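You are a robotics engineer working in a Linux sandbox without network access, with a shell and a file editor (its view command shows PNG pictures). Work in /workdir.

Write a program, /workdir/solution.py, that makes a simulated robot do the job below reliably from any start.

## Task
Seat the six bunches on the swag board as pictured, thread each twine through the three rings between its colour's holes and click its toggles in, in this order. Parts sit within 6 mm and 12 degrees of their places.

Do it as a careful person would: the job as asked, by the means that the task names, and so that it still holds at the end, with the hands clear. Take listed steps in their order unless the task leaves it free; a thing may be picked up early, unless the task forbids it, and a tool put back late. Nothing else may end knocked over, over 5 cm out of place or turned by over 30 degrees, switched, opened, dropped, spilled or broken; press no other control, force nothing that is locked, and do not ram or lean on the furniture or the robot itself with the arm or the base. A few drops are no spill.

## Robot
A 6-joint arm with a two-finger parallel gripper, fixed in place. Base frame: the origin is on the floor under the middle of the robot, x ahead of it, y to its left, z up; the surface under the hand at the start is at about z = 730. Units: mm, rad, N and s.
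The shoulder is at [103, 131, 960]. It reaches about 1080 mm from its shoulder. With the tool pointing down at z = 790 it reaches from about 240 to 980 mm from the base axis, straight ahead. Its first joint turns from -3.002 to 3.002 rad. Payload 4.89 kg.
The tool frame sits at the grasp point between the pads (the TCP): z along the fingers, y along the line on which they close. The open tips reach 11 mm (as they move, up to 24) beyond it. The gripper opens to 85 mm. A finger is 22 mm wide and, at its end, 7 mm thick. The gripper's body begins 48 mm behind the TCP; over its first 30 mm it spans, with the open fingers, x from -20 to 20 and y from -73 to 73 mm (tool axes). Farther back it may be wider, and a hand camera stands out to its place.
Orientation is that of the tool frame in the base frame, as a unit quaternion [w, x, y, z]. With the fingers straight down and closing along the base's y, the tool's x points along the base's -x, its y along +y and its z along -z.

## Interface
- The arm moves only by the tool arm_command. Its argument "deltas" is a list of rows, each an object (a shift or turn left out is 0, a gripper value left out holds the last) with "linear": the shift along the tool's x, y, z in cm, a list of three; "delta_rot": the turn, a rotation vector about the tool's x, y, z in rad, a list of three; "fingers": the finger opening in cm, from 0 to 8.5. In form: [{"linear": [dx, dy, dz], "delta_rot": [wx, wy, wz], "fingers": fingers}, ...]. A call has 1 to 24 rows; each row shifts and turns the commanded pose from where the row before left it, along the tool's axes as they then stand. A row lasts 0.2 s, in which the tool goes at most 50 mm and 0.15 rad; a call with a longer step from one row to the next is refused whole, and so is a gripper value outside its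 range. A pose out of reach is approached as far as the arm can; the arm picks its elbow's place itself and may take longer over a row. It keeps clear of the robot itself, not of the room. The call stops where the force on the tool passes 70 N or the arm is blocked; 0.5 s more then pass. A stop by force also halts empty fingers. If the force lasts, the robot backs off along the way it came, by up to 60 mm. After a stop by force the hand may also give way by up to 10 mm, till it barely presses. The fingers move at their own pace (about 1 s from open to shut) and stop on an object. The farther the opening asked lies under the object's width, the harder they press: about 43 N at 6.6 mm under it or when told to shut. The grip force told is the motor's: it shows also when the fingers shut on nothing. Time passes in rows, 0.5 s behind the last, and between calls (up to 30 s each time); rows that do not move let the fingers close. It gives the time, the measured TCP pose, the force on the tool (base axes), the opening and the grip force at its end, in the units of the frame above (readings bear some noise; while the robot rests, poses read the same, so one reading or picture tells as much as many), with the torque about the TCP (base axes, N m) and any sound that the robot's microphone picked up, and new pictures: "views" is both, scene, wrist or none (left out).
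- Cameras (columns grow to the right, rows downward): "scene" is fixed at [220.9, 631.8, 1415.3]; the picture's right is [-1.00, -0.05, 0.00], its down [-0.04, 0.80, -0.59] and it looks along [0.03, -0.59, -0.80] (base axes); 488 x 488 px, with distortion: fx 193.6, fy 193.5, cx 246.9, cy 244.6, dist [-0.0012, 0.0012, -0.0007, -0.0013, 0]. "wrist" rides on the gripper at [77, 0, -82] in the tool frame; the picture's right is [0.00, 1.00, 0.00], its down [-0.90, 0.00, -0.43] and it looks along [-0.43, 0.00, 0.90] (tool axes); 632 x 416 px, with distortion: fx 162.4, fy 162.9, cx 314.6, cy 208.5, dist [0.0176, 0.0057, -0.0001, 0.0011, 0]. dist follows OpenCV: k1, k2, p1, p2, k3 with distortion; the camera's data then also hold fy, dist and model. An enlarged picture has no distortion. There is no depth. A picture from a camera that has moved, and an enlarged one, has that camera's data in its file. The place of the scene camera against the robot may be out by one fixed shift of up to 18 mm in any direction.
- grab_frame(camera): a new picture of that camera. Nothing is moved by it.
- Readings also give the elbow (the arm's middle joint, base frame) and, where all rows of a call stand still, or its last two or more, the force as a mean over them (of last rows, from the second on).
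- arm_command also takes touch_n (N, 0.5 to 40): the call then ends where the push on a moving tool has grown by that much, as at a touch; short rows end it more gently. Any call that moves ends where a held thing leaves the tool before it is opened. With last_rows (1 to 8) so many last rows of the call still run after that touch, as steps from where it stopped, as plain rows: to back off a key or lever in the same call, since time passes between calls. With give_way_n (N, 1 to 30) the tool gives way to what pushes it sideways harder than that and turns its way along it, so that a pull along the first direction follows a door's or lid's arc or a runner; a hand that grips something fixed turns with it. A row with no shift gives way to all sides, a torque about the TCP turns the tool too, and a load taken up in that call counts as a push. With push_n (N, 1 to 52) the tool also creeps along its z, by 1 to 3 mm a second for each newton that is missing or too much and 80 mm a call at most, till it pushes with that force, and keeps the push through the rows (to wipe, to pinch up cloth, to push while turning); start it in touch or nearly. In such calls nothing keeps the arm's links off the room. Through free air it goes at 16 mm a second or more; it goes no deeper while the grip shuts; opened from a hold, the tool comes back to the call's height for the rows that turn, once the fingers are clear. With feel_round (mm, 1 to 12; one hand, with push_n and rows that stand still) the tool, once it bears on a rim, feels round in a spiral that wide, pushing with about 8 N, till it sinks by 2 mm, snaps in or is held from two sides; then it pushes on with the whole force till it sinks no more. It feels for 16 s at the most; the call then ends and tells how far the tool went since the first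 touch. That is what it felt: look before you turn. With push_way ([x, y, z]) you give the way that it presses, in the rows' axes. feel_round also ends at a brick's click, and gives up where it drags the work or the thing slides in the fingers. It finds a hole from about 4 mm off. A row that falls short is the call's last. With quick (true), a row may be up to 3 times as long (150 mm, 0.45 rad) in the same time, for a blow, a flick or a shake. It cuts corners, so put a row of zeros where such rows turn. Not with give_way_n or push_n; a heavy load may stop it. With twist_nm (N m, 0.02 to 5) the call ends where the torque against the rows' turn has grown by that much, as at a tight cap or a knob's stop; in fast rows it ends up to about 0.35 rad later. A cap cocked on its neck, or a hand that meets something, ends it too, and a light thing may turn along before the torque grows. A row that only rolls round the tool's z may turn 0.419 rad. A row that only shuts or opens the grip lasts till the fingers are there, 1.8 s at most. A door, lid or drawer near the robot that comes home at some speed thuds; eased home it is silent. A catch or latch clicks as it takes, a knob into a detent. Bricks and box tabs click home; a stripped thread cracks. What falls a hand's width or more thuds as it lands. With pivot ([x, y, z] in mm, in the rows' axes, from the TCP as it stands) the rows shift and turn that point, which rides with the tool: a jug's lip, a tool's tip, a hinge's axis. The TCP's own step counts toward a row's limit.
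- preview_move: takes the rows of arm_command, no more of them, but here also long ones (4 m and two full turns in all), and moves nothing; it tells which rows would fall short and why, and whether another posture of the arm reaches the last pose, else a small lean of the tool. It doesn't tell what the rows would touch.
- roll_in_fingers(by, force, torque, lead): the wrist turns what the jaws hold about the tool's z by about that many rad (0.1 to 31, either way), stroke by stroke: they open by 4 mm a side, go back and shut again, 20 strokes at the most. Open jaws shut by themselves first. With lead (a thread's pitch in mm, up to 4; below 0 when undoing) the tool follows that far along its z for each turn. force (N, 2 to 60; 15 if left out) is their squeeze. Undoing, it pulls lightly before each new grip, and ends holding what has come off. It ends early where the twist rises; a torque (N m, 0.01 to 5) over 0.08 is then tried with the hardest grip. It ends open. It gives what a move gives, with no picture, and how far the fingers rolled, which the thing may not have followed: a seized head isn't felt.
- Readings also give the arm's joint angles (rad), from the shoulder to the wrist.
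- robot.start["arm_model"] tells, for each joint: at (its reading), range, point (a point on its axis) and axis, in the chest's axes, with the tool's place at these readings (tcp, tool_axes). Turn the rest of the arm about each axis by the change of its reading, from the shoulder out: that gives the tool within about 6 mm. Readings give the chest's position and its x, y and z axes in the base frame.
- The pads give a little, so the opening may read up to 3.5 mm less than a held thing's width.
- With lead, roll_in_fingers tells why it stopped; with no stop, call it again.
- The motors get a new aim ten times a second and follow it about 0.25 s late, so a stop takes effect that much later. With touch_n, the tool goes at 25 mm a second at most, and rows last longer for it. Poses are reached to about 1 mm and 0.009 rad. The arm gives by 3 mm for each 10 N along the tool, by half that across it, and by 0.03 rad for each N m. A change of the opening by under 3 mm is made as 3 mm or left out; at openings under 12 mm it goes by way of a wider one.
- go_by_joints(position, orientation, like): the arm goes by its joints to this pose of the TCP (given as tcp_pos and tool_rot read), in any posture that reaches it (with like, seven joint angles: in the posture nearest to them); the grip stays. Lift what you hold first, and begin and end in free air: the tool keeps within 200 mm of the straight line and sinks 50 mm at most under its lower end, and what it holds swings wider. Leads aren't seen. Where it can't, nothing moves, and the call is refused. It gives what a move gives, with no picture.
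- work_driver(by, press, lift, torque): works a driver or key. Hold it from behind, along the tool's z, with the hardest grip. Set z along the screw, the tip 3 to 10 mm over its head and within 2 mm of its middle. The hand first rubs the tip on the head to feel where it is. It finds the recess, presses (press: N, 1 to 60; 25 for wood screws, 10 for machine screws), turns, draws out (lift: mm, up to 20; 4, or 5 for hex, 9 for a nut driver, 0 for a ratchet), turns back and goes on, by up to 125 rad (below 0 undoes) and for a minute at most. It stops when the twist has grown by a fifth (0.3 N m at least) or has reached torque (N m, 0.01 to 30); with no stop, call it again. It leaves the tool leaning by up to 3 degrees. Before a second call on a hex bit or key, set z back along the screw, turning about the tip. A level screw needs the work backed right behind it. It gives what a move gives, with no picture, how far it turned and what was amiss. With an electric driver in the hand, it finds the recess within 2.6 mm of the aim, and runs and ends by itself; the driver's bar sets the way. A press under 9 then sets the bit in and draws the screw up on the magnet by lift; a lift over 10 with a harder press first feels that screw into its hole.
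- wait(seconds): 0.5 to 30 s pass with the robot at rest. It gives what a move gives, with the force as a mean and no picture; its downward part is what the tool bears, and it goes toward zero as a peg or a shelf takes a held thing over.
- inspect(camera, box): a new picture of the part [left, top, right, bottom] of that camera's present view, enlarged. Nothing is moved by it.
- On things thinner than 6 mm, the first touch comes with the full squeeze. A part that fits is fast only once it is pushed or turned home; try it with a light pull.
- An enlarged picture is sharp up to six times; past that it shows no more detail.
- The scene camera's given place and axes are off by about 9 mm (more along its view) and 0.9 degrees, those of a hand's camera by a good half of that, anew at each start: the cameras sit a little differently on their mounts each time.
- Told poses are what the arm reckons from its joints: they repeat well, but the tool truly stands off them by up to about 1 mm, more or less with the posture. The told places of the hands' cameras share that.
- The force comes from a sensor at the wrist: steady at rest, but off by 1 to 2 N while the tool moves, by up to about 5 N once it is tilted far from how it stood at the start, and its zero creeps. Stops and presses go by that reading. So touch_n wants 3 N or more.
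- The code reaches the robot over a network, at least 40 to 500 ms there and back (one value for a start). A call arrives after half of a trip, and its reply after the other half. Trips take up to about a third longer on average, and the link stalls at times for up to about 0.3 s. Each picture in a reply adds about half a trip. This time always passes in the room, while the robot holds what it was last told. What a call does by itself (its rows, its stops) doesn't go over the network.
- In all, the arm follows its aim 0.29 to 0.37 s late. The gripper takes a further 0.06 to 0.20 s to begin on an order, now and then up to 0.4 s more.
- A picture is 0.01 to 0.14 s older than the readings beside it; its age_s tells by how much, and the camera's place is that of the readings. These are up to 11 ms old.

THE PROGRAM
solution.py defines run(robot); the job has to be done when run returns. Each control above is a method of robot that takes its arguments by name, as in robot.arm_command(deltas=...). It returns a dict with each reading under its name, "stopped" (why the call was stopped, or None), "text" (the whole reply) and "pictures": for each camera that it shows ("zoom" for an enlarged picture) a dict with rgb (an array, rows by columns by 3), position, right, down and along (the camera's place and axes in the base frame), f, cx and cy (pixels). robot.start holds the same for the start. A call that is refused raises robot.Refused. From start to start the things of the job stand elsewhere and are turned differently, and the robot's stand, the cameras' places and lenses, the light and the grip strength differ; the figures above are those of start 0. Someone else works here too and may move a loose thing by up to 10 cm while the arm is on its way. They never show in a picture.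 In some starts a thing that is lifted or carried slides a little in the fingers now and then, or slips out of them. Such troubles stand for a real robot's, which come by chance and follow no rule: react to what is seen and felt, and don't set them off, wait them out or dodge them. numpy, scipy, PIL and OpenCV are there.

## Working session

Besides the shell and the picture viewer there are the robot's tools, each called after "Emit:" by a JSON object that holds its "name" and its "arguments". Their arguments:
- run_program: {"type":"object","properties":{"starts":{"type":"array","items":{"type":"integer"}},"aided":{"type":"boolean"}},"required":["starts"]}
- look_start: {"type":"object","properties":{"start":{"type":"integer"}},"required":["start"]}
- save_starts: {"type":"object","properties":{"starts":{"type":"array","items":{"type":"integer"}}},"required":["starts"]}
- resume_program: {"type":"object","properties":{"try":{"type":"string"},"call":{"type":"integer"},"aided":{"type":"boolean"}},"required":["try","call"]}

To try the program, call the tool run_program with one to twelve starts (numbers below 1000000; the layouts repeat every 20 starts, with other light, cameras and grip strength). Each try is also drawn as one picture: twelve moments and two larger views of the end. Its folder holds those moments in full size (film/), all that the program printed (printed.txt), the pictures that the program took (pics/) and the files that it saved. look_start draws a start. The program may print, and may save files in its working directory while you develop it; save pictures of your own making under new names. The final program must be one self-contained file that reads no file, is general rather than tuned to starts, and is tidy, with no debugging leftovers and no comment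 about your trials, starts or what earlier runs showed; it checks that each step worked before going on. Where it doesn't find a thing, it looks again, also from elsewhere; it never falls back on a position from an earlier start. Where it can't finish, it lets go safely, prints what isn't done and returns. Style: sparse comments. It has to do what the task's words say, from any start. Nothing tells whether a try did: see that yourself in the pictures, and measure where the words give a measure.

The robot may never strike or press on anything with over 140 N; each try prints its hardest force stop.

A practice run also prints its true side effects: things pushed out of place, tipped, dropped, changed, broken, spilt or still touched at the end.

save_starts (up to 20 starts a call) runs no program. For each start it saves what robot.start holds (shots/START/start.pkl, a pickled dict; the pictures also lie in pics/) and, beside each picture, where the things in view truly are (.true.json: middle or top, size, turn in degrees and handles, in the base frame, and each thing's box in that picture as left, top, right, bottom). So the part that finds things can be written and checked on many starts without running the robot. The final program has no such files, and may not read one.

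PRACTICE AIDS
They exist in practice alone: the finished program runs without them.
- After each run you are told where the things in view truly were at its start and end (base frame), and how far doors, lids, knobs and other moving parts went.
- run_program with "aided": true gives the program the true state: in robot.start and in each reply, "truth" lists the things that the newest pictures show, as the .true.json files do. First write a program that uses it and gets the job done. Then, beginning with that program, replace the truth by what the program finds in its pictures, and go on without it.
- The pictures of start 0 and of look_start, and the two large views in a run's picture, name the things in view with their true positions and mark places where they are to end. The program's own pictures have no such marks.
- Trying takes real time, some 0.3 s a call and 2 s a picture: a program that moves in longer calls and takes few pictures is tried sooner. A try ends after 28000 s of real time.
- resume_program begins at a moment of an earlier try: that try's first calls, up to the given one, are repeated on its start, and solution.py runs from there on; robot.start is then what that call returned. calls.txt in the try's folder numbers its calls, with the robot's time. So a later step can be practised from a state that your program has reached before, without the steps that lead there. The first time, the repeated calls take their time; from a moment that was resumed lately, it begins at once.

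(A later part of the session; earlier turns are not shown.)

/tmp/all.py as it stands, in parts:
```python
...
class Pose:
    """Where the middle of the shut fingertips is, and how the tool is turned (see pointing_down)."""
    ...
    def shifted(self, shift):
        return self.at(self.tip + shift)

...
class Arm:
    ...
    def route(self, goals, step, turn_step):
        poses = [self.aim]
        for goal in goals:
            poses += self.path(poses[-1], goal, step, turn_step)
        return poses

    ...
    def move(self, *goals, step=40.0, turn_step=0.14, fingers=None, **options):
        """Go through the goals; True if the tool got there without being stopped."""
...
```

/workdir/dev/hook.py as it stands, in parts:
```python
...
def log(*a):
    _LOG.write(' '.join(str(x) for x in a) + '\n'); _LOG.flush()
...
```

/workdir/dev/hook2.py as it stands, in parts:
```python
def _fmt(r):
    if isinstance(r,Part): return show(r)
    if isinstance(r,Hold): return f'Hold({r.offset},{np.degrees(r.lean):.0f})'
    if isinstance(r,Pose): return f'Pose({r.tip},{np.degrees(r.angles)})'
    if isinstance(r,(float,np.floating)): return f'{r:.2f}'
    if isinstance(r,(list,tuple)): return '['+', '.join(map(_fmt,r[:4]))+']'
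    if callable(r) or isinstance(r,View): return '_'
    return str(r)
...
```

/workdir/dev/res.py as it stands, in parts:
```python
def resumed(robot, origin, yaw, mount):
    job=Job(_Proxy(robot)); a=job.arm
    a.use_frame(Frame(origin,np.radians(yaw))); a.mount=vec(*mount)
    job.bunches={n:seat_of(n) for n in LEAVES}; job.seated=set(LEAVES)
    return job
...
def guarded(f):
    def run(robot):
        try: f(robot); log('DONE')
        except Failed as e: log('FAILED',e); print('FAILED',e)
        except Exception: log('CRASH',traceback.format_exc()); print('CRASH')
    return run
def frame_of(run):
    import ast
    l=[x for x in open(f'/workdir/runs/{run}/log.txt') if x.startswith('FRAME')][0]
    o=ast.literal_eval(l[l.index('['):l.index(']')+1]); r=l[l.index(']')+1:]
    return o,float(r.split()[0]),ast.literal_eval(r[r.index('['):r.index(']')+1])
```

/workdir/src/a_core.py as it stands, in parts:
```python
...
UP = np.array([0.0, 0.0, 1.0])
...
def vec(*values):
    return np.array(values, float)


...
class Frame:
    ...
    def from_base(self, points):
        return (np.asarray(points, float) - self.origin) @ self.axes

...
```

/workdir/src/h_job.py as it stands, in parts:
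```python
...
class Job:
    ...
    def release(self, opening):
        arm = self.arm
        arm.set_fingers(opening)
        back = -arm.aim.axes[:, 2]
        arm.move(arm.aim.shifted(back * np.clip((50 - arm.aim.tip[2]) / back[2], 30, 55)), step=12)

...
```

```bash
cd /workdir && sed -n 1,370p src/h_job.py
```

```text
# ---------------------------------------------------------------- the job

CRUISE = 66.0
SEAT_HEIGHT = 17.8
STEEP = np.radians(52)
CHANNEL_MIDDLE = (RAILS[0][2] + RAILS[1][3]) / 2
REST_SHORT = 5.2
GRIP_WIDTHS = {"ring": (3.0, 7.0), "stem": (8.0, 18.5), "body": (11.5, 16.5), "pin": (4.5, 7.5), "twine": (0.4, 5.0)}
# The room asked for the fingers; where a toggle lies tight, they may brush a rail.
CLEAR, BRUSHING = 0.2, -1.0
TOGGLE_SECTIONS = vec((REAR, 4.0), (SHOULDER, TOGGLE_FLAT), (FACE, TOGGLE_FLAT), (PIN_END, PIN_RADIUS))
# For each twine: the hole of the toggle that leads, that of the other, and its bunches in the order of threading.
TWINES = {"red": (1, 0, ("teal", "white", "red")), "blue": (2, 3, ("black", "purple", "green"))}


def apart(a, b):
    return float(np.linalg.norm((a - b)[:2]))


def seat_of(name):
    return Part((SLOTS[list(LEAVES).index(name)], SEAT_V, SEAT_HEIGHT, 0, 0, TO_RAIL))


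def is_seated(name, bunch):
    off = bunch.place - seat_of(name).place
    off[3:] = np.degrees(wrap(off[3:]))
    return bool((np.abs(off - vec(0, 0.8, 0, 0, 0, 0)) < (2.5, 3.0, 2.2, 12, 4.5, 5)).all())


def side_of(hole):
    return np.sign(HOLES[hole][1])


def twin_of(hole):
    return next(other for other in range(len(HOLES)) if other != hole and HOLES[other][0] == HOLES[hole][0])


def standing_in(hole, lift=0.0):
    return Part((*(hole_place(hole) + (FACE + lift) * UP), 0, -np.pi / 2, 0))


def crossing(toggle, ring):
    """Where along its length a toggle passes through a ring, or None."""
    normal = ring.axes[:, 1]
    if abs(toggle.axis @ normal) < 0.4:
        return None
    along = (ring.middle - toggle.middle) @ normal / (toggle.axis @ normal)
    inside = np.linalg.norm(toggle.at((along, 0, 0)) - ring.middle) < RING_RADIUS - 2
    return along if inside and REAR - 3 < along < PIN_END + 3 else None


class Job:
    def __init__(self, robot):
        self.arm = Arm(robot)
        self.random = np.random.default_rng(0)
        self.overview = []
        self.last_tried, self.vain_tries = np.full(3, np.inf), 0
        self.missed_grips, self.layings = 0, Counter()
        self.bunches, self.toggles = {}, {}
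        self.seated, self.threaded, self.clicked = set(), set(), set()

    @property
    def rings(self):
        return list(self.bunches.values())

    # ------------------------------------------------------------ moving and looking

    def obstacles(self, but=None):
        return np.vstack([np.zeros((0, 4))]
                         + [balls_of(part, BUNCH_BALLS) for name, part in self.bunches.items() if name != but]
                         + [balls_of(part, TOGGLE_BALLS) for hole, part in self.toggles.items() if hole != but])

    def way_to(self, goal, height=CRUISE - 4):
        """Up, upright, across and down."""
        aim = self.arm.aim
        way = [aim]
        for pose in (aim.at_least(44), Pose(aim.at_least(height).tip, aim.angles[0]), goal.at_least(height)):
            if not pose.is_near(way[-1]) and not pose.is_near(goal):
                way.append(pose)
        return way[1:] + [goal]

    def can_reach(self, goal):
        return self.arm.can(*self.way_to(self.arm.in_range(goal)))

    def go(self, goal, fingers=None):
        arm = self.arm
        goal = arm.in_range(goal)
        if arm.move(*self.way_to(goal), fingers=fingers) or apart(arm.aim.tip, goal.tip) < 8 and arm.move(goal):
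            return True
        over_board = Pose(((arm.aim.tip[0] + goal.tip[0]) / 2, 0, CRUISE + 50), TO_RAIL)
        arm.move(*self.way_to(over_board, CRUISE + 30), fingers=fingers)
        return arm.move(*self.way_to(goal, CRUISE + 30))

    def look_at(self, target, yaw, aside, margin, distance=160.0):
        pose = Pose.viewing(target + aside * level(yaw + np.pi / 2), distance, yaw, 0.12)
        self.go(pose.at_least(CRUISE), fingers=26)
        return self.arm.look(target, margin)

    def survey(self, shift=0.0):
        self.overview = []
        for side in (-1, 1):
            self.go(Pose((side * (210 + shift), -100 + shift, 200), TO_RAIL), fingers=26)
            self.overview.append(self.arm.look(box_corners((-side * 30, side * 480), (-250, 180), (0,))))

    def measure_board_again(self):
        """The board lies loose and may have been pushed a little."""
        self.go(Pose((0, 0, 160), TO_RAIL), fingers=30)
        measure_board(self.arm)

    def take(self, part, grip, opening, widths, still_there):
        """Close the fingers on a part; how it is then held, or None."""
        arm = self.arm
        grip = arm.in_range(grip)
        closing = grip.axes[:, 1]
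        back = unit(UP - closing[2] * closing)
        above = grip.shifted(back * max(30, 48 - grip.tip[2]) / back[2])
        if not self.go(above, fingers=opening) or not still_there(arm.look(part.middle, 40)):
            return None
        arm.move(grip, step=5, touch_n=4)
        if np.linalg.norm(arm.pose.tip - grip.tip) < 2.2:
            if widths[0] < arm.set_fingers(0) < widths[1]:
                return Hold(arm.pose, part)
            arm.set_fingers(opening)
        arm.move(above, step=12)
        return None

    def carry(self, *goals, **options):
        """Move with a part in the fingers; False if it was lost or the move was stopped."""
        width = self.arm.opening
        return self.arm.move(*map(self.arm.in_range, goals), **options) and abs(self.arm.opening - width) < 2.5

    def release(self, opening):
        arm = self.arm
        arm.set_fingers(opening)
        back = -arm.aim.axes[:, 2]
        arm.move(arm.aim.shifted(back * np.clip((50 - arm.aim.tip[2]) / back[2], 30, 55)), step=12)

    # ------------------------------------------------------------ the bunches

    def measure_bunch(self, name, guess):
        target = guess.at((-18, 0, 0))
        yaw = guess.yaw + np.pi * (abs(self.arm.twist(Pose(guess.middle, guess.yaw))) > 2.2)
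        views = [self.look_at(target, yaw, aside, 48) for aside in (-70, 70)]
        starts = ((guess, 6.0), (guess, 2.5), (fit_bunch(views, guess, 2.5, level=True), 1.2))
        bunch = max((fit_bunch(views, start, reach) for start, reach in starts), key=lambda part: part.score)
        mistaken = any(np.linalg.norm(bunch.middle - self.bunches[other].middle) < 12 for other in self.seated - {name})
        return bunch if bunch.score > 0.5 and not mistaken else None

    def leaf_spots(self, name):
        spots = [(share * (1 if (np.abs(spot[:2]) < BOARD_HALF).all() else 0.45), spot)
                 for share, spot in find_leaves(self.overview, name)
                 if all(apart(spot, seat_of(other).at(LEAF_OFFSET)) > 40 for other in self.seated - {name})]
        return [spot for _, spot in sorted(spots, key=lambda pair: -pair[0])]

    def bunch_at(self, name, spot):
        """The bunch of that colour whose leaves lie near a spot, or None."""
        views = []
        for yaw in (TO_RAIL, -TO_RAIL):
            views.append(self.look_at(spot, yaw, 35, 125, 200.0))
            shares = {other: find_leaves(views, other, spot - 70, spot + 70)[:1] for other in LEAVES}
            if not shares[name]:
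                return None
            share, leaves = shares[name][0]
            if any(found and found[0][0] > share and apart(found[0][1], leaves) < 25 for found in shares.values()):
                return None
            guess = level_bunch_round(views[-1], leaves)
            if guess.score > 0.3 and (bunch := self.measure_bunch(name, guess)):
                return bunch
        others = [part for other, part in self.bunches.items() if other != name]
        return self.measure_bunch(name, leaning_bunch_round(views, leaves, others))

    def find_bunch(self, name):
        if name in self.bunches:
            bunch = self.bunch_at(name, self.bunches[name].at(LEAF_OFFSET))
            if bunch:
                return bunch
            self.survey()
        for attempt in range(3):
            for spot in self.leaf_spots(name)[:attempt + 1]:
                bunch = self.bunch_at(name, spot)
                if bunch:
                    return bunch
            self.survey(-40.0 * attempt)
        raise Failed(f"the {name} bunch was not found")

    def place_bunch(self, name, bunch, by_stem):
        """Carry a bunch to its seat by its ring or, to roll it upright, by its stem."""
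        arm, seat = self.arm, seat_of(name)
        roll = np.clip(bunch.roll, -0.6, 0.6) * (abs(bunch.roll) > 0.15)
        if by_stem:
            grip = Pose(bunch.at(STEM_OFFSET) - 4 * UP, bunch.yaw)
        else:
            axes = spin(roll, 0 * roll, bunch.yaw) @ np.diag([1.0, -1.0, -1.0])
            top = Part((*bunch.middle, bunch.roll, 0, bunch.yaw)).at((0, 0, RING_RADIUS))
            grip = Pose.of(top + 13.5 * axes[:, 2], axes)
        if grip.from_tool(CAMERA_IN_TOOL)[1] < -BOARD_HALF[1] - 40:
            grip = Pose.of(grip.tip, grip.axes @ rot_z(np.pi))
        grip = grip.shifted(max(1 - clearances([grip], 26, np.zeros((0, 4)))[0], 0) * UP)
        hold = self.take(bunch, grip, 26, GRIP_WIDTHS["stem" if by_stem else "ring"],
                         lambda view: edge_match([view], bunch.middle, 2.0)(bunch.place[None])[0] > 0.2)
        if hold is None:
            return False
        down = hold.pose(seat.middle, seat.yaw)
        if by_stem:
            down = Pose.of(down.tip + vec(0, -16, 6), turn(-roll * seat.axis) @ down.axes)
        lift = 46 if apart(bunch.middle, seat.middle) > 15 or abs(wrap(bunch.yaw - seat.yaw)) > 0.3 else 20
        if self.carry(arm.aim.at_height(down.tip[2] + lift), step=15) and self.carry(down.shifted(lift * UP), step=30):
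            self.carry(down.shifted(18 * UP), step=15)
        if arm.opening > 3:
            self.carry(arm.aim.at_height(down.tip[2] - 2), step=4, touch_n=5)
        self.bunches[name] = hold.part(arm.pose)
        self.release(20)
        return True

    def seat(self, name):
        misses = 0
        for attempt in range(12):
            if attempt == 4:
                self.measure_board_again()
            bunch = self.measure_bunch(name, self.bunches[name]) if name in self.bunches else None
            self.bunches[name] = bunch = bunch or self.find_bunch(name)
            if is_seated(name, bunch):
                self.seated.add(name)
                return
            self.seated.discard(name)
            by_stem = (abs(bunch.roll) > 1.1) != (misses % 3 == 2)
            misses = 0 if self.place_bunch(name, bunch, by_stem) else misses + 1
        raise Failed(f"the {name} bunch would not go into its seat")

    def seat_all(self):
        self.survey()
        while len(self.seated) < len(LEAVES):
            waiting = [name for name in LEAVES if name not in self.seated]
            spots = {name: spot for name in waiting for spot in self.leaf_spots(name)[:1]}
            room = {name: min([130] + [apart(spot, seat_of(name).at(LEAF_OFFSET))
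                                       for other, spot in spots.items() if other != name]) for name in waiting}
            self.seat(max(room, key=room.get))

    # ------------------------------------------------------------ the toggles

    def evidence_for(self, hole):
        return partial(toggle_evidence, colour=HOLES[hole][0], rings=self.rings, twin=self.toggles.get(twin_of(hole)))

    def toggle_spots_in(self, views, hole, z=TOGGLE_FLAT):
        twin = self.toggles.get(twin_of(hole))
        return [spot for view in views for spot in toggle_spots(view, self.evidence_for(hole), z)
                if (np.abs(spot[:2]) < vec(*BOARD_HALF) + 70).all() and (not twin or apart(spot, twin.middle) > 11)
                and all(apart(spot, bunch.at(LEAF_OFFSET)) > 45 for bunch in self.rings)]

    def measure_toggle(self, hole, near, yaw):
        for _ in range(3):
            first = self.look_at(near, yaw, -48, 42)
            spot = min(self.toggle_spots_in([first], hole, near[2]), key=lambda spot: apart(spot, near), default=None)
            if spot is None:
                return None
            if apart(spot, near) < 20:
                views = [first, self.look_at(spot, yaw, 48, 42)]
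                toggle = toggle_at_spot(views, self.evidence_for(hole), spot)
                if toggle.score > 0.72:
                    return toggle
                spot, yaw = (toggle.middle if toggle.score > 0.4 else spot), yaw + 0.6
            near = spot
        return None

    def toggle_candidates(self, hole):
        near = self.toggles[hole].middle
        yield near
        # A bunch that has left its seat may hide it.
        for name in [name for name, bunch in self.bunches.items() if apart(bunch.middle, near) < 70]:
            self.seat(name)
        yield from sorted(self.toggle_spots_in([self.look_at(near, TO_RAIL, 30, 140, 220.0)], hole),
                          key=lambda spot: apart(spot, near))[:2]
        for shift in (0.0, 60.0):
            self.survey(shift)
            yield from sorted(self.toggle_spots_in(self.overview, hole), key=lambda spot: apart(spot, near))[:3]

    def find_toggle(self, hole):
        yaw, twin = self.toggles[hole].yaw, self.toggles[twin_of(hole)]
        for spot in self.toggle_candidates(hole):
            if toggle := self.measure_toggle(hole, spot, yaw):
                self.toggles[hole] = toggle
                if apart(toggle.middle, twin.middle) < 30:
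                    self.toggles[twin_of(hole)] = self.measure_toggle(twin_of(hole), twin.middle, twin.yaw) or twin
                return toggle
        raise Failed(f"a {HOLES[hole][0]} toggle was not found")

    def find_twine(self, colour):
        """Tell its two toggles apart: the one nearer to the rings will lead."""
        lead, tail, _ = TWINES[colour]
        for attempt in range(4):
            spots = self.toggle_spots_in(self.overview, lead)
            spots = [spot for i, spot in enumerate(spots) if all(apart(spot, other) > 20 for other in spots[:i])]
            if len(spots) >= 2:
                for hole, spot in zip((lead, tail), sorted(spots[:2], key=lambda spot: abs(spot[0]))):
                    self.toggles[hole] = Part((*spot, 0, 0, -TO_RAIL))
                self.find_toggle(tail)
                return
            self.survey(30.0 * attempt)
        raise Failed(f"the {colour} twine was not found")

    def take_toggle(self, hole, toggle, grip, part="body", opening=21.0):
        def still_there(view):
            return ToggleMatch([view], self.evidence_for(hole), toggle.middle).quality(toggle.place) > 0.3
        hold = self.take(toggle, grip, opening, GRIP_WIDTHS[part], still_there)
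        self.missed_grips = 0 if hold else self.missed_grips + 1
        return hold

    def let_toggle_go(self, hole, hold):
        self.toggles[hole] = hold.part(self.arm.pose)
        self.release(max(self.arm.opening + 4.5, 12))

    def best_grip(self, hole, toggle, parts, least_gap):
        """The best grip on one of those parts of a toggle that the arm can reach, as (pose, part, opening), or None."""
        balls = self.obstacles(hole)
        grips = [(*grip, part) for part in parts for grip in
                 toggle_grips(end_for_end(toggle) if part == "twine" else toggle, part != "body", balls)
                 if grip[1] > least_gap]
        for _, _, pose, opening, part in sorted(grips, key=lambda grip: -grip[0])[:12]:
            if self.can_reach(pose):
                return pose, part, opening
        return None

    def landings(self, hole, u):
        """Where a toggle may be laid near u, each as (spot, heading), the best first; the best ones take turns."""
        side, rail = side_of(hole), vec(u, HOLE_V - 1.5, RAIL_TOP)
        between_rings = SLOTS[3] < abs(u) < SLOTS[-1]
        if between_rings:
            places = [(rail, np.pi / 2), (rail, 1.9)]
        elif abs(u) > SLOTS[-1]:
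            places = [(vec(side * (SLOTS[-1] + 80), v, 0), turned)
                      for v, turned in ((60, 0.9), (40, 2.3), (60, 1.5), (20, 3.0))]
        else:
            places = [(rail, 0.6), (rail, np.pi / 2), (vec(0, 45, 0), 0.0)]
        good, poor = [], []
        for spot, turned in places:
            laid = Part((*(spot + TOGGLE_FLAT * UP), 0, 0, TO_RAIL + side * turned))
            (good if between_rings or self.steep_grip(hole, laid) else poor).append((spot, laid.yaw))
        gap = (hole, np.searchsorted(SLOTS, u))
        first = self.layings[gap] // 2 % max(len(good), 1)
        self.layings[gap] += 1
        return good[first:] + good[:first] + poor

    def way_down(self, hole, hold, spot, yaw):
        """Poses that bring a held toggle down on the level surface at a spot, with the least drop."""
        pitches = np.radians(np.arange(-32, 33, 4))
        lifts = 0.4 + (np.c_[-np.sin(pitches), np.cos(pitches)] @ TOGGLE_SECTIONS.T).max(1)
        poses = [hold.pose(spot + lift * UP, yaw, pitch) for lift, pitch in zip(lifts, pitches)]
        extra = np.maximum(1.2 - clearances(poses, self.arm.opening + 5, self.obstacles(hole)), 0)
        best = np.argmin(lifts + extra)
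        down = self.arm.in_range(poses[best].shifted(extra[best] * UP))
        height = max(down.tip[2] + 9, self.arm.aim.tip[2], 52 * (apart(down.tip, self.arm.aim.tip) > 60))
        return [self.arm.aim.at_height(height), down.at_height(height), down.shifted(9 * UP), down]

    def lay(self, hole, hold, u):
        arm = self.arm
        ways = [self.way_down(hole, hold, *landing) for landing in self.landings(hole, u)]
        *way, down = next((way for way in ways if arm.can(*way)), ways[-1])
        self.carry(*way, step=12)
        if arm.opening > 2:
            self.carry(down if apart(arm.aim.tip, down.tip) < 4 else arm.aim.at_height(down.tip[2]), step=4, touch_n=4)
        self.let_toggle_go(hole, hold)

    def tow(self, hole, toggle, length):
        """Draw a toggle backward by its twine; False if there is no room to take that."""
        grip = self.best_grip(hole, toggle, ["twine"], -0.5)
        hold = grip and self.take_toggle(hole, toggle, *grip)
        if hold:
            back = vec(-np.sign(toggle.axis[0]) * length, 0, 0.7)
            back[1] = np.clip(CHANNEL_MIDDLE - toggle.at((REAR, 0, 0))[1], -0.2 * length, 0.2 * length)
            self.carry(self.arm.aim.shifted(back), step=3, touch_n=6)
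```

```bash
cd /workdir && sed -n 370,720p src/h_job.py
```

```text
            self.carry(self.arm.aim.shifted(back), step=3, touch_n=6)
            self.let_toggle_go(hole, hold)
        return grip is not None

    def roll_over(self, hole, toggle, point):
        """Roll a toggle away from the nearer rail by one facet, with the slanted fingertips on its upper edge."""
        arm, balls = self.arm, self.obstacles(hole)
        out = np.sign(point[1] - CHANNEL_MIDDLE)
        wall, top = (RAILS[0][2], RAILS[0][4]) if out > 0 else (RAILS[1][3], RAILS[1][4])
        edge = point + vec(0, out * TOGGLE_RIDGE / 2 / max(abs(toggle.axis[0]), 0.5), TOGGLE_FLAT)
        for tilt in np.radians((-28, 55, 45)):
            slope = -tilt % (np.pi / 2)
            across = vec(0, out * np.cos(slope), -np.sin(slope))
            corner = edge + across * min(6.0, (vec(edge[0], wall, top) - edge) @ across - 0.9)
            pose = Pose(corner, TO_RAIL, out * tilt)
            poses = [pose.shifted(vec(aside, 0, 0) + FINGER_HALF_WIDTH * np.sign(out * tilt) * pose.axes[:, 0])
                     for aside in (0, -4, 4, -8, 8)]
            pose = next((pose for pose, gap in zip(poses, clearances(poses, 0, balls)) if gap > 0.4), None)
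            if pose and self.can_reach(pose):
                self.go(pose.shifted(9 * UP), fingers=0)
                arm.move(pose.shifted(-3 * UP), step=2, touch_n=3)
                arm.move(arm.aim.shifted(vec(0, -12.5 * out, -0.8)), step=1.5, touch_n=15)
                arm.move(arm.aim.at_height(56), step=8)
                return True
        return False

    def line_up(self, hole, toggle):
        """Close the fingers on a toggle's upper facets, to bring it to the middle between the rails."""
        arm = self.arm
        pose = min((Pose((toggle.at((2.5, 0, 0))[0], CHANNEL_MIDDLE, 10.7), yaw) for yaw in (0, np.pi)),
                   key=lambda pose: abs(arm.twist(pose)))
        if clearances([pose], 26, self.obstacles(hole))[0] < 0.3:
            return False
        self.go(pose.at_height(22), fingers=26)
        arm.move(pose, step=3, touch_n=4)
        arm.set_fingers(9.5)
        self.release(18)
        return True

    def make_room(self, hole, toggle):
        """Shift a toggle that the fingers cannot take where it lies; False if there is no way to."""
        if RAILS[1][3] < toggle.middle[1] < RAILS[0][2]:
            for ring in self.bunches.values():
                ahead = (ring.middle[0] - toggle.middle[0]) * np.sign(toggle.axis[0])
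                wanted = 8 if ahead < 5 else 44
                if -12 < ahead < wanted - 2 and self.tow(hole, toggle, wanted - ahead):
                    return True
            ends = toggle.at([(x, 0, 0) for x in (-7, 12)])
            off = np.abs(ends[:, 1] - CHANNEL_MIDDLE) * (abs(toggle.axis[1]) < 0.57)
            point = 0.2 * ends[off.argmin()] + 0.8 * ends[off.argmax()] if abs(toggle.axis[1]) > 0.15 else ends.mean(0)
            if off.max() > 6.5 and self.roll_over(hole, toggle, point):
                return True
            if off.max() > 1.5 and self.line_up(hole, toggle):
                return True
        return self.tow(hole, toggle, 20)

    def nudge(self, hole, toggle):
        """Push or drag a toggle a little toward open space; after tries in vain, in ever more varied ways."""
        arm, spread = self.arm, min(0.7 + 0.3 * self.vain_tries, 3)
        strokes = toggle_strokes(toggle, self.obstacles(hole), 5 * spread)
        for _, start, end in sorted(strokes, key=lambda stroke: self.random.normal(-stroke[0], spread))[:10]:
            flip = np.pi * (abs(arm.twist(start)) > np.pi / 2)
            start, end = (Pose((*pose.tip[:2], end.tip[2]), pose.angles[0] + flip) for pose in (start, end))
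            if self.can_reach(start) and self.go(start.shifted(15 * UP).at_least(40), fingers=0):
                arm.move(start, step=3, touch_n=3)
                if arm.pose.tip[2] < start.tip[2] + 4.5:
                    arm.move(end.at_least(arm.pose.tip[2] - 2.5), step=1.5, touch_n=12)
                    arm.move(arm.aim.shifted(0.2 * (start.tip - end.tip) + 3 * UP), step=2)
                arm.move(arm.aim.at_height(56), step=8)
                return

    def take_somehow(self, hole, toggle, choices):
        """Take a toggle by the first choice of parts that there is room for, or else make room; its hold or None."""
        self.vain_tries = self.vain_tries + 1 if apart(toggle.middle, self.last_tried) < 4 else 0
        self.last_tried = toggle.middle
        for gap in ((CLEAR, BRUSHING), (CLEAR, BRUSHING), (BRUSHING,), ())[self.vain_tries % 4]:
            for parts in choices:
                if grip := self.best_grip(hole, toggle, parts, gap):
                    return self.take_toggle(hole, toggle, *grip)
            if gap == CLEAR and self.make_room(hole, toggle):
                return None
        self.nudge(hole, toggle)
        return None

    def fetch(self, hole, toggle, u):
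        """Take a toggle in whatever way there is room for, and lay it where it can be taken properly."""
        hold = self.take_somehow(hole, toggle, [("body", "pin")])
        if hold and self.carry(self.arm.aim.shifted(8 * UP).at_least(44), step=10):
            self.lay(hole, hold, u)
        elif hold:
            self.let_toggle_go(hole, hold)

    def rear_grip(self, hole, toggle):
        """An upright grip that leaves the front of a toggle free to enter a ring; or None."""
        grip = Pose(toggle.at((0.5 - FINGER_HALF_WIDTH, 0, -BODY_DEPTH)), toggle.yaw)
        roomy = lying_flat(toggle) and clearances([grip], 21, self.obstacles(hole))[0] > 0.5
        return grip if roomy and self.can_reach(grip) else None

    def feed(self, hole, toggle, grip, ring):
        """Bring a toggle into a ring, pin first, and leave it resting on its rear."""
        arm, side = self.arm, side_of(hole)
        hold = self.take_toggle(hole, toggle, grip)
        if hold is None:
            return
        # The pin is turned a little away from the rail, to leave room for taking it.
        ahead = heading((-side, -0.09))
        middle = vec(ring.middle[0] + side * REST_SHORT, ring.middle[1] - 0.3, RAIL_TOP + BODY_DEPTH + 1.2)
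        before = hold.pose(middle + vec(31 * side, 0, 0), ahead)
        at_hand = apart(toggle.middle, vec(ring.middle[0] + side * 46, HOLE_V, 0)) < 18
        height = 27 if at_hand and abs(wrap(toggle.yaw - ahead)) < 0.5 else 49
        way = []
        if abs(ring.middle[0]) > SLOTS[-2] + 20 and toggle.middle[1] < 0:
            lane, height = side * (SLOTS[-1] + 75), 27 if abs(toggle.middle[0]) > SLOTS[-1] + 55 else 49
            way = [hold.pose(vec(lane, 0, height + 3), ahead + wrap(toggle.yaw - ahead) / 2),
                   hold.pose(vec(lane - 10 * side, middle[1] - 4, height + 3), ahead)]
        end = hold.pose(middle, ahead)
        entered = False
        if (self.carry(arm.aim.at_height(height), step=10)
                and self.carry(*way, before.at_height(height), before, step=18)):
            self.carry(end, step=4, touch_n=4)
            entered = abs(arm.pose.tip[0] - end.tip[0]) < 3.0
        if not entered and arm.opening > 11:
            if apart(arm.aim.tip, end.tip) < 33:
                self.carry(before, before.at_height(30), step=8)
            self.lay(hole, hold, ring.middle[0] + side * 46)
        else:
            self.let_toggle_go(hole, hold)

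    def draw(self, hole, toggle, ring):
        """Take a toggle that rests in a ring, draw it out on the side where it was taken and lay it on the rail."""
        arm = self.arm
        hold = self.take_somehow(hole, toggle, [("pin",), ("body",)])
        if hold is None:
            return
        out = np.sign(arm.aim.tip[0] - ring.middle[0])
        along = crossing(toggle, ring)
        length = along - REAR if out * toggle.axis[0] > 0 else PIN_END - along
        slope = unit(vec(out, 0, max(toggle.axis[2] * np.sign(out * toggle.axis[0]), 0)))
        start, clear = arm.aim, (length + 3) * slope + 3 * UP
        if (self.carry(start.shifted(4 * slope + 2 * UP), start.shifted(clear), step=5, touch_n=8)
                and self.carry(start.shifted(clear + vec(12 * out, 0, 0)).at_height(max(arm.aim.tip[2], 30)), step=6)):
            self.lay(hole, hold, ring.middle[0] + out * 44)
        else:
            self.let_toggle_go(hole, hold)

    def twine_runs_through(self, name, colour):
        """Whether three views agree on a point within a bunch's ring that has the twine's colour."""
        ring = self.bunches[name]
        grid = level_grid((-13, -13), (13, 13), 0.5, 0).reshape(-1, 3)
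        opening = ring.at(grid[np.linalg.norm(grid, axis=1) < RING_RADIUS - RING_TUBE][:, [0, 2, 1]])
        for aside in (85, -85):
            views = [self.look_at(ring.middle, TO_RAIL + turned, sign * aside, 28)
                     for turned, sign in ((-0.6, 1), (0.6, 1), (0, -1))]
            agreed = sum(view.sample(toggle_evidence(view, colour, [ring]), view.project(opening)) for view in views)
            if (agreed > 1.8).sum() > 3:
                return True
        return False

    def rings_passed(self, colour, toggle, passed):
        """How many of its rings a twine now runs through, given how many it did before the last move."""
        lead, _, names = TWINES[colour]
        rings = [self.bunches[name] for name in names]
        inside = [crossing(toggle, ring) is not None for ring in rings]
        beyond = [side_of(lead) * (toggle.middle[0] - ring.middle[0]) < 0 for ring in rings]
        last = passed - 1
        if passed and (inside[last] or not beyond[last] and not self.twine_runs_through(names[last], colour)):
            return last
        return passed + (beyond[passed] and not inside[passed] and self.twine_runs_through(names[passed], colour))

    def thread(self, colour):
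        lead, _, names = TWINES[colour]
        self.find_twine(colour)
        passed = 0
        for _ in range(80):
            toggle = self.find_toggle(lead)
            passed = self.rings_passed(colour, toggle, passed)
            if passed == len(names):
                self.threaded.add(colour)
                return
            ring = self.bunches[names[passed]]
            if crossing(toggle, ring) is not None:
                self.draw(lead, toggle, ring)
            elif self.missed_grips > 1 or (grip := self.rear_grip(lead, toggle)) is None:
                self.fetch(lead, toggle, ring.middle[0] + side_of(lead) * 46)
            else:
                self.seat(names[passed])
                self.feed(lead, toggle, grip, self.bunches[names[passed]])
        raise Failed(f"the {colour} twine would not go through the ring of the {names[passed]} bunch")

    # ------------------------------------------------------------ the holes

    def lift_in_hole(self, hole):
        """How far a toggle that stands in its hole is from home, or None if none stands there."""
        home = standing_in(hole)
        views = [self.look_at(home.middle, TO_RAIL, aside, 34, 140.0) for aside in (-115, 115)]
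        match = ToggleMatch(views, self.evidence_for(hole), home.middle)
        starts = [home.place + vec(0, 0, lift, roll, 0, 0) for lift in (0, 2, 4, 7) for roll in (0, 0.35, 0.7)]
        place, _ = search(match, vec(*starts), vec(0.8, 0.8, 1.5, 0.15, 0, 0), 8, 80)
        upright = match.quality(place) > 0.6 and apart(place[:3], home.middle) < 4
        return place[2] - home.middle[2] if upright else None

    def steep_grip(self, hole, toggle):
        """A grip from behind, so that a quarter turn of the wrist stands the toggle on its pin; or None."""
        if not lying_flat(toggle):
            return None
        grip = self.arm.in_range(Pose((0, 0, 0), toggle.yaw, STEEP))
        grip = self.arm.in_range(grip.at(toggle.at((-3, 0, -5)) + FINGER_HALF_WIDTH * grip.axes[:, 0]))
        return grip if clearances([grip], 21, self.obstacles(hole))[0] > 0.8 and self.can_reach(grip) else None

    def way_to_hole(self, hole, hold):
        """Poses that bring a held toggle upright over its hole, with the hand leaning where there is room; or None."""
        arm, side = self.arm, side_of(hole)
        over = standing_in(hole, PIN_END - FACE + 4).middle
        outer = abs(over[0]) > SLOTS[-1]
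        toggle = hold.part(arm.pose)
        near = vec(side * (SLOTS[-1] + 78), 100, 64) if outer else vec(*over[:2], 64)
        # Rising toward the hole keeps the twine slack.
        way = [hold.pose(0.8 * vec(*toggle.middle[:2], 64) + 0.2 * near, toggle.yaw, -hold.lean)]
        for turned in np.radians((0, 25, -25, 50, -50, 75, -75, 100, -100, 130, -130, 160, -160)):
            yaw = TO_RAIL + side * (-turned if outer else np.radians(115) + turned)
            ends = [hold.pose(near, yaw, -hold.lean), *(hold.pose(over + z * UP, yaw, -np.pi / 2) for z in (18, 0))]
            down = ends[-1].shifted(-14 * UP)
            if (abs(arm.twist(down)) < TWIST_LIMIT and clearances([down], 22, self.obstacles(hole))[0] > 2
                    and arm.can(*way, *ends, down, down.shifted(-45 * down.axes[:, 2]))):
                return way + ends
        return None

    def insert(self, hole, hold):
        """Put a held toggle's pin into its hole and push; False if the pin is still out and the toggle in hand."""
        arm = self.arm
        way = self.way_to_hole(hole, hold)
        if way is None or not self.carry(*way, step=22):
            return arm.opening < 11
        bottom = arm.aim.shifted(-30 * UP)

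        def depth():
            return RAIL_TOP - hold.part(arm.pose).at((PIN_END, 0, 0))[2]

        self.carry(bottom, step=1.5, touch_n=8)
        if depth() < 2 and arm.opening > 11:
            arm.feel_round(-UP)
        if depth() < 2 and arm.opening > 11:
            self.carry(way[-2], way[-3], step=12)
            return False
        self.carry(arm.aim.shifted(-22 * UP), step=1.5, touch_n=22)
        return True

    def press_home(self, hole, by_taper):
        """Push a toggle that stands in its hole home, by its body or its taper, with the twine between the fingers."""
        arm, top = self.arm, self.toggles[hole].at((REAR, 0, 0))
        views = [self.look_at(top, TO_RAIL, aside, 34, 130.0) for aside in (-100, 100)]
        yaws = np.radians(np.arange(0, 360, 15))
        spokes = top + vec(*[[radius * level(yaw) + rise * UP for radius in (7, 10, 13) for rise in (-2, 2, 6, 10)]
                             for yaw in yaws])
        twine = np.min([view.sample(toggle_evidence(view, HOLES[hole][0]), view.project(spokes)) for view in views], 0)
        yaw = yaws[twine.sum(1).argmax()]
        depth, opening = (4.8, 10.5) if by_taper else (18.0, 0.0)
        grip = min((Pose(top - depth * UP, yaw + flip) for flip in (0, np.pi)), key=lambda pose: abs(arm.twist(pose)))
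        self.go(grip.at(top + 20 * UP), fingers=21)
        arm.move(grip, step=3, touch_n=5)
        arm.set_fingers(opening)
        arm.move(grip.shifted(-18 * UP), step=1.5, touch_n=26)
        self.release(21)

    def plug(self, hole):
        arm = self.arm
        landing = side_of(hole) * (SLOTS[-1] + 46 if abs(HOLES[hole][1]) > SLOTS[-1] else SLOTS[3] - 44)
        allowed_lift = 2.2 if hole in self.clicked else -np.inf
        self.clicked.discard(hole)
        for attempt in range(45):
            if attempt == 8:
                self.measure_board_again()
            snaps = arm.snaps
            lift = self.lift_in_hole(hole) if apart(self.toggles[hole].middle, hole_place(hole)) < 8 else None
            if lift is not None:
                self.toggles[hole] = standing_in(hole, lift)
                if lift < allowed_lift:
                    self.clicked.add(hole)
                    return
                self.press_home(hole, attempt % 2 == 0)
                allowed_lift = 2.2 if arm.snaps > snaps else 1.3
                continue
            toggle = self.find_toggle(hole)
            if self.missed_grips > 1 or (grip := self.steep_grip(hole, toggle)) is None:
                self.fetch(hole, toggle, landing)
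            elif hold := self.take_toggle(hole, toggle, grip):
                if not self.carry(arm.aim.shifted(22 * UP), step=10) or self.insert(hole, hold):
                    self.toggles[hole] = hold.part(arm.pose)
                    self.release(22)
                else:
                    self.lay(hole, hold, landing)
            allowed_lift = 2.2 if arm.snaps > snaps else -np.inf
        raise Failed(f"a {HOLES[hole][0]} toggle would not click in")

    # ------------------------------------------------------------ the whole job

    def work(self):
        locate_board(self.arm)
        self.seat_all()
        self.survey()
        for colour in TWINES:
            self.thread(colour)
        for name in LEAVES:
            self.seat(name)
        for lead, tail, _ in TWINES.values():
            self.plug(tail)
            self.plug(lead)
        for name in LEAVES:
            self.seat(name)
        for hole in range(len(HOLES)):
            self.plug(hole)
        for colour, (_, _, names) in TWINES.items():
            if not all(self.twine_runs_through(name, colour) for name in names):
                self.threaded.discard(colour)

    def withdraw(self):
        """Set down whatever is still held and lift the hand clear."""
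        arm = self.arm
        if arm.reply["grasp_force"] > 5:
            arm.move(arm.aim.at_height(0), step=4, touch_n=4)
            self.release(22)
        self.go(Pose(arm.aim.at_least(180).tip, arm.aim.angles[0]))

    def left_to_do(self):
        return ([f"seat the {name} bunch" for name in LEAVES if name not in self.seated]
                + [f"thread the {colour} twine" for colour in TWINES if colour not in self.threaded]
                + [f"click in the {'outer' if abs(u) > SLOTS[-1] else 'inner'} {colour} toggle"
                   for hole, (colour, u) in enumerate(HOLES) if hole not in self.clicked])


def run(robot):
    job = Job(robot)
    for step in (job.work, job.withdraw):
        try:
            step()
        except (Failed, robot.Refused) as trouble:
            print(f"Stopped: {trouble}")
    left = job.left_to_do()
    print("Not done: " + "; ".join(left) if left else "Done: six bunches seated, two twines threaded, four toggles in.")
```

```bash
cd /workdir && cat dev/mk dev/lg dev/f dev/sm; echo ------; cat dev/e14.py; echo ------; cat dev/hook2.py; echo -----; cat dev/inj2.py; echo ----; cat dev/inj.py; echo ----; cat dev/full.py; echo; cat dev/res.py
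```

```text
#!/bin/bash
cd /workdir; cat src/[a-h]_*.py dev/hook.py dev/hook2.py dev/res.py dev/${1:-full}.py > solution.py; python3 -m pyflakes solution.py 2>/dev/null | head; python3 -c "import ast;ast.parse(open('solution.py').read())"
#!/bin/bash
# lg run [pattern]
grep -E "${2:-^[^#]|STOP}" /workdir/runs/$1/log.txt | sed -e "s/array//g; s/'blue toggle', //; s/'red toggle', //; s/  */ /g; s/stopped in row/row/; s/the force on the tool changed by as much as was aske/touch/" | cut -c1-${3:-190}
#!/bin/bash
sed -e 's/array//g; s/  */ /g; s/stopped in row/row/; s/the force on the tool changed by as much as was aske\?/touch/; s/ toggle err/ e/; s/measure_toggle/mt/; s/\] \[-\?[0-9. ]*\] r.*$/]/; s/the held thing left the tool.*/LOST/' | grep -v -E 'best_grip = None|twine_runs.*True|CANNOT|(feed|insert) = True$|(tow|roll_over|line_up) = ' | cut -c1-${1:-150}
#!/bin/bash
# sm RUNNO : one-line summary per start
for d in /workdir/runs/$1_start*; do f=$d/log.txt
echo "$(basename $d): $(grep -E '^(DONE|FAILED|CRASH)' $f) | seats $(grep -c '>> .* place_bunch' $f) feed $(grep -c '>> .* feed' $f) draw $(grep -c '>> .* draw' $f) fetch $(grep -c '>> .* fetch' $f) tow $(grep -c '>> .* tow' $f) roll $(grep -c '>> .* roll_over' $f) line $(grep -c '>> .* line_up' $f) ins $(grep -c '>> .* insert' $f) press $(grep -c '>> .* press_home' $f) snap $(grep -c 'snap' $f) miss $(grep -c 'take = None' $f) drop $(grep -c ^DROP $f) lost $(grep -c -E 'STOP.*(left|slip|lost)' $f) short $(grep -c 'STOP None' $f) cannot $(grep -c CANNOT $f) $(grep -o 'cpu [0-9]*' $f)"
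done
------
def _go(robot):
    job=resumed(robot,*frame_of('053_start124')); a=job.arm
    job.toggles={0:standing_in(0),1:standing_in(1),2:Part((53,157,22.5,0,0,2.3)),3:Part((353,60,6.5,0,0,2.4))}
    job.plug(3); job.plug(2)
    job.go(Pose((200,20,150),TO_RAIL)); a.look(vec((410,-100,0),(0,170,0)),20)
    log('END',things())
run=guarded(_go)
------

def _fmt(r):
    if isinstance(r,Part): return show(r)
    if isinstance(r,Hold): return f'Hold({r.offset},{np.degrees(r.lean):.0f})'
    if isinstance(r,Pose): return f'Pose({r.tip},{np.degrees(r.angles)})'
    if isinstance(r,(float,np.floating)): return f'{r:.2f}'
    if isinstance(r,(list,tuple)): return '['+', '.join(map(_fmt,r[:4]))+']'
    if callable(r) or isinstance(r,View): return '_'
    return str(r)
def _truth_near(r):
    if not isinstance(r,Part) or not _Dev.truth: return ''
    t=min([t for t in things() if 'twine' not in t[0] and 'board' not in t[0]],key=lambda t:min(np.linalg.norm(t[1]-r.at((4.5,0,0))),np.linalg.norm(t[1]-r.at((-51.8,0,0)))+(999 if 'toggle' in t[0] else 0)),default=None)
    if t is None: return ''
    return f" | {t[0]} err {(r.at((4.5,0,0)) if 'toggle' in t[0] else r.at((-51.8,0,0)))-t[1]} {t[2]} {t[3]}"
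def _trace(cls,names):
    for n in names:
        def mk(n,f):
            def g(s,*a,**k):
                if n in _ENTER: log(f'>> #{_Dev.calls} {n}',*[_fmt(x) for x in a])
                r=f(s,*a,**k)
                if n not in _ENTER or r is not None: log(f'<< #{_Dev.calls} {n} =',_fmt(r)+_truth_near(r))
                return r
            return g
        setattr(cls,n,mk(n,getattr(cls,n)))
_ENTER={'seat','place_bunch','survey','find_bunch','fetch','feed','draw','lay','plug','insert','press_home','thread','tow','roll_over','line_up','nudge'}
_trace(Job,[n for n in sorted(_ENTER|{'measure_bunch','measure_toggle','take','lift_in_hole','best_grip','twine_runs_through'}) if hasattr(Job,n)])
_take=Job.take
def _take2(s,part,grip,opening,widths,still):
    def st(v):
        r=still(v)
        if not r: log('NOT THERE')
        return r
    return _take(s,part,grip,opening,widths,st)
Job.take=_take2
_can=Arm.can
def _can2(s,*g):
    r=_can(s,*g)
    if not r: log('CANNOT',_fmt(g[-1]))
    return r
Arm.can=_can2
def _save(job,name):
    pickle.dump(dict(origin=job.arm.frame.origin,yaw=job.arm.frame.yaw,mount=job.arm.mount,bunches={k:v.place for k,v in job.bunches.items()},toggles={k:v.place for k,v in job.toggles.items()}),open(name,'wb'))
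-----
class _Inj: rng=None; fails={}; miss={}
def _rng(a):
    if _Inj.rng is None: _Inj.rng=np.random.default_rng(int(a.robot.start['pictures']['wrist']['rgb'].sum())+int(open('/workdir/dev/seed').read()))
    return _Inj.rng
_insert=Job.insert
def _insert2(s,hole,hold):
    r=_rng(s.arm); _Inj.fails.setdefault(hole,int(r.choice([1,3,5,7] if hole in (0,3) else [1,5,6])))
    if _Inj.fails[hole]>0:
        _Inj.fails[hole]-=1; way=s.way_to_hole(hole,hold); log('FORCED insert fail',hole,way is not None)
        if way is not None and r.random()<0.6:
            if not s.carry(*way,step=22) and s.arm.opening<11: return True
        return False
    return _insert(s,hole,hold)
Job.insert=_insert2
_feed=Job.feed
def _feed2(s,hole,toggle,grip,ring):
    r=_rng(s.arm); k=(hole,round(ring.middle[0]/45)); _Inj.miss.setdefault(k,int(r.choice([0,0,1,3] if abs(ring.middle[0])>200 else [0,0,0,1])))
    if _Inj.miss[k]>0:
        _Inj.miss[k]-=1; s.missed_grips=2; log('FORCED miss',k); return
    return _feed(s,hole,toggle,grip,ring)
Job.feed=_feed2
_run=run
def run(robot):
    t0=time.process_time(); jobs=[]
    init=Job.__init__
    def i2(s,r): jobs.append(s); init(s,r)
    Job.__init__=i2
    try:
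        _run(_Proxy(robot)); log('DONE' if not jobs[0].left_to_do() else 'FAILED '+str(jobs[0].left_to_do()))
    except Exception:
        log('CRASH',traceback.format_exc()); print('CRASH')
    job=jobs[0]; a=job.arm
    log('FRAME',a.frame.origin.round(2).tolist(),np.degrees(a.frame.yaw),a.mount.round(4).tolist(),'cpu',time.process_time()-t0)
    for s in (-1,1):
        job.go(Pose((200*s,20,150),TO_RAIL)); a.look(vec((410*s,-100,0),(0,170,0)),20)
    log('END',things())
----
_carry=Job.carry
class _Inj: rng=None; p=0.08; left=8
def _carry2(s,*goals,**k):
    a=s.arm
    if _Inj.rng is None: _Inj.rng=np.random.default_rng(int(a.robot.start['pictures']['wrist']['rgb'].sum())+int(open('/workdir/dev/seed').read()))
    if a.opening>2 and _Inj.left>0 and 'touch_n' not in k and _Inj.rng.random()<_Inj.p:
        poses=a.route(list(map(a.in_range,goals)),6.0,0.06); i=int(_Inj.rng.integers(1,len(poses))); _Inj.left-=1
        sub=poses[1:i+1]; a.move(*(sub[::-1][::3][::-1]),step=20)
        log('DROP at',a.pose.tip,np.degrees(a.pose.angles),_who())
        a.set_fingers(a.opening+9); a.move(a.aim.shifted(8*UP)); a.set_fingers(0)
        return False
    return _carry(s,*goals,**k)
Job.carry=_carry2
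_run=run
def run(robot):
    t0=time.process_time(); jobs=[]
    init=Job.__init__
    def i2(s,r): jobs.append(s); init(s,r)
    Job.__init__=i2
    try:
        _run(_Proxy(robot)); log('DONE' if not jobs[0].left_to_do() else 'FAILED '+str(jobs[0].left_to_do()))
    except Exception:
        log('CRASH',traceback.format_exc()); print('CRASH')
    job=jobs[0]; a=job.arm
    log('FRAME',a.frame.origin.round(2).tolist(),np.degrees(a.frame.yaw),a.mount.round(4).tolist(),'cpu',time.process_time()-t0)
    for s in (-1,1):
        job.go(Pose((200*s,20,150),TO_RAIL)); a.look(vec((410*s,-100,0),(0,170,0)),20)
    log('END',things())
----
_run=run
def run(robot):
    t0=time.process_time(); jobs=[]
    init=Job.__init__
    def i2(s,r): jobs.append(s); init(s,r)
    Job.__init__=i2
    try:
        _run(_Proxy(robot)); log('DONE' if not jobs[0].left_to_do() else 'FAILED '+str(jobs[0].left_to_do()))
    except Exception:
        log('CRASH',traceback.format_exc()); print('CRASH')
    job=jobs[0]; a=job.arm
    log('FRAME',a.frame.origin.round(2).tolist(),np.degrees(a.frame.yaw),a.mount.round(4).tolist(),'cpu',time.process_time()-t0)
    for s in (-1,1):
        job.go(Pose((200*s,20,150),TO_RAIL)); a.look(vec((410*s,-100,0),(0,170,0)),20)
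    log('END',things())

def resumed(robot, origin, yaw, mount):
    job=Job(_Proxy(robot)); a=job.arm
    a.use_frame(Frame(origin,np.radians(yaw))); a.mount=vec(*mount)
    job.bunches={n:seat_of(n) for n in LEAVES}; job.seated=set(LEAVES)
    return job
S3=([494.87,-25.53,741.3],90.0185,[2.9661,0.0979,-3.1292,0.0052,0.0059,0.0101])
def guarded(f):
    def run(robot):
        try: f(robot); log('DONE')
        except Failed as e: log('FAILED',e); print('FAILED',e)
        except Exception: log('CRASH',traceback.format_exc()); print('CRASH')
    return run
def frame_of(run):
    import ast
    l=[x for x in open(f'/workdir/runs/{run}/log.txt') if x.startswith('FRAME')][0]
    o=ast.literal_eval(l[l.index('['):l.index(']')+1]); r=l[l.index(']')+1:]
    return o,float(r.split()[0]),ast.literal_eval(r[r.index('['):r.index(']')+1])
```

```bash
cd /workdir && cat dev/hook.py; ls runs/058_start207 | head; grep -n -E '#(28[0-9]|29[0-5])\b' runs/058_start207/log.txt | cut -c1-220 | head -40; sed -n 283,296p runs/058_start207/calls.txt | cut -c1-250
```

```text
# ======== development hooks ========
import pickle, time, os, sys, traceback
np.set_printoptions(suppress=True, precision=1, linewidth=200)
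_LOG = open('log.txt', 'w')
def log(*a):
    _LOG.write(' '.join(str(x) for x in a) + '\n'); _LOG.flush()
class _Dev: arm=None; truth=[]; n=0; calls=0
def _who():
    return '/'.join(f.name for f in traceback.extract_stack()[:-2] if f.name not in ('<module>','run','_run','<listcomp>','<lambda>') and f.filename==_who.__code__.co_filename)[-60:]
def things(word=''):
    a=_Dev.arm
    return [(t['name'].replace('ringed ','').replace(' bunch',''), a.frame.from_base(t['centre']), None if 'yaw' not in t else round(float(np.degrees(wrap(np.radians(t['yaw'])-a.frame.yaw)))), t.get('tilt')) for t in _Dev.truth if word in t['name']]
class _Proxy:
    def __init__(s, r): s._r=r; s.start=dict(r.start); s.Refused=r.Refused; s._fix()
    def _fix(s):
        if 'wrist' not in (s.start.get('pictures') or {}):
            s.start.update({k:v for k,v in s._r.wait(seconds=0.5).items() if k!='arm_model'}); s.start['pictures']=s._r.grab_frame(camera='wrist')['pictures']
    def __getattr__(s, k):
        def f(**kw):
            rep=getattr(s._r,k)(**kw); _Dev.calls+=1
            if rep.get('truth') is not None and rep.get('pictures'): _Dev.truth=rep['truth']
            extra=[l for l in rep['text'].split('\n') if 'sound' in l or 'heard' in l]
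            if extra: log('   SOUND',extra)
            return rep
        return f
def show(p): return f'{p.middle} r{np.degrees(p.roll):.0f} p{np.degrees(p.pitch):.1f} y{np.degrees(wrap(p.yaw)):.1f} s{p.score:.2f}'
def _wrap():
    init,move,look,setf=Arm.__init__,Arm.move,Arm.look,Arm.set_fingers
    def _init(s,r): _Dev.arm=s; init(s,r)
    def _move(s,*g,**k):
        ok=move(s,*g,**k); e=s.pose.tip-g[-1].tip
        log(f'#{_Dev.calls} move',g[-1].tip,np.round(np.degrees(g[-1].angles)),'err',e,'F',s.force,'o',s.opening,'' if ok else 'STOP '+str(s.reply['stopped'])[:70],s.reply['t'])
        return ok
    def _setf(s,o):
        r=setf(s,o); log(f'#{_Dev.calls} fingers',o,r,s.reply['grasp_force'],'F',s.force); return r
    def _look(s,*a,**k):
        v=look(s,*a,**k); _Dev.n+=1; v.n=_Dev.n
        pic={a:b for a,b in v.picture.items() if a!='rgb'}
        cv2.imwrite(f'v{v.n:03d}.jpg',v.rgb[:,:,::-1],[cv2.IMWRITE_JPEG_QUALITY,97,cv2.IMWRITE_JPEG_SAMPLING_FACTOR,cv2.IMWRITE_JPEG_SAMPLING_FACTOR_444])
        pickle.dump(dict(pic=pic,origin=s.frame.origin,yaw=s.frame.yaw,mount=s.mount,tip=s.pose.tip,angles=s.pose.angles,opening=s.opening,truth=things(),who=_who(),tag=getattr(_Dev,'tag','')),open(f'v{v.n:03d}.pkl','wb'))
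        log(f'#{_Dev.calls} look v{v.n:03d}',_who()); return v
    Arm.__init__,Arm.move,Arm.look,Arm.set_fingers=_init,_move,_look,_setf
_wrap()
calls.txt
film
film.png
log.txt
pics
printed.txt
solution.py
v001.jpg
v001.pkl
v002.jpg
360:#280 move [-52.3 124.4  27.5] [ -8. -10.   7.] err [ 0.3 -0.1 -0.5] F [-0.  -0.6 -0.8] o 6.0  400.3
361:#281 move [-40.3 124.4  30. ] [ -8. -10.   7.] err [ 0.4 -0.1  0.5] F [ 0.5 -0.5 -1. ] o 6.0  401.8
362:>> #281 lay 1 Hold([-24.   -0.    7.4],-36) -50.63
363:#286 move [-36.7 176.9  28.9] [ 56. -28.   0.] err [-0.1  0.3 -0.2] F [ 1.3 -0.9 -0.8] o 6.0  405.9
364:#287 move [-36.7 176.9  19.9] [ 56. -28.   0.] err [ 0.1 -0.   0. ] F [ 1.2 -0.6 -0.8] o 6.0  407.2
365:#288 fingers 12 12.0 0.1 F [ 1.2 -0.4 -0.9]
366:#289 move [-27.7 190.   50. ] [ 56. -28.  -0.] err [ -6.4  -9.3 -22.2] F [ 1.3 -0.4 -1.5] o 12.0 STOP None 410.0
367:#290 move [-43.5  81.6  77.4] [56.  0.  0.] err [  9.2  98.9 -42.3] F [ 1.3 -0.4 -1.6] o 26.0 STOP None 411.5
368:#291 move [-38.8   0.  116. ] [90.  0.  0.] err [  4.6 180.5 -81. ] F [ 1.3 -0.6 -1.1] o 26.0 STOP None 412.4
369:#292 move [-43.5  81.6  77.4] [56.  0.  0.] err [  9.2  98.9 -42.3] F [ 1.1 -0.8 -1.2] o 26.0 STOP None 413.3
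370:#293 look v088 work/g/thread/find_toggle/g/measure_toggle/look_at
371:#294 move [-124.4  135.8   77.4] [56.  0.  0.] err [ 90.2  44.7 -42.3] F [ 1.6 -0.4 -1.1] o 26.0 STOP None 414.4
372:#295 move [-79.3   0.  116. ] [90.  0.  0.] err [ 45.1 180.5 -81. ] F [ 1.3 -0.4 -1.2] o 26.0 STOP None 415.3
283 402.0 s preview_move
284 402.1 s preview_move
285 402.2 s preview_move
286 405.9 s arm_command
287 407.2 s arm_command
288 408.9 s arm_command
289 410.0 s arm_command
290 411.5 s arm_command
291 412.4 s arm_command
292 413.3 s arm_command
293 413.4 s inspect
294 414.4 s arm_command
295 415.3 s arm_command
296 416.2 s arm_command
```

```bash
cd /workdir && cat > dev/e15.py <<'EOF'
def _go(robot):
    job=resumed(robot,*frame_of('058_start207')); a=job.arm
    log('pose',_fmt(a.pose),'shoulder',a.frame.from_base(a.shoulder), a.reply['text'])
    def pv(name,*goals):
        rows=a.rows(a.route(goals,250.0,0.55)); log('PREVIEW',name,a.robot.preview_move(deltas=rows)['text'])
    back=-a.aim.axes[:,2]
    pv('back',a.aim.shifted(back*34))
    pv('up',a.aim.shifted(UP*34))
    pv('up20',a.aim.shifted(UP*15))
    pv('up60',a.aim.shifted(UP*60))
    job.release(12); log(a.reply['text'])
    for n,d in (('up',UP*10),('up30',UP*30),('down',-UP*5),('fwd',vec(0,-10,0)),('fwdup',vec(0,-10,10)),('u',vec(10,0,5)),('-u',vec(-10,0,5))):
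        pv(n,a.aim.shifted(d))
    pv('untilt',Pose(a.aim.tip,a.aim.angles[0]))
    a.move(a.aim.shifted(10*UP)); log(a.reply['text'])
    a.move(a.aim.shifted(vec(0,-10,10))); log(a.reply['text'])
    a.move(Pose(a.aim.tip,a.aim.angles[0])); log(a.reply['text'])
    a.robot.grab_frame(camera='scene')
run=guarded(_go)
EOF
dev/mk e15
```

```text
(no output)
```

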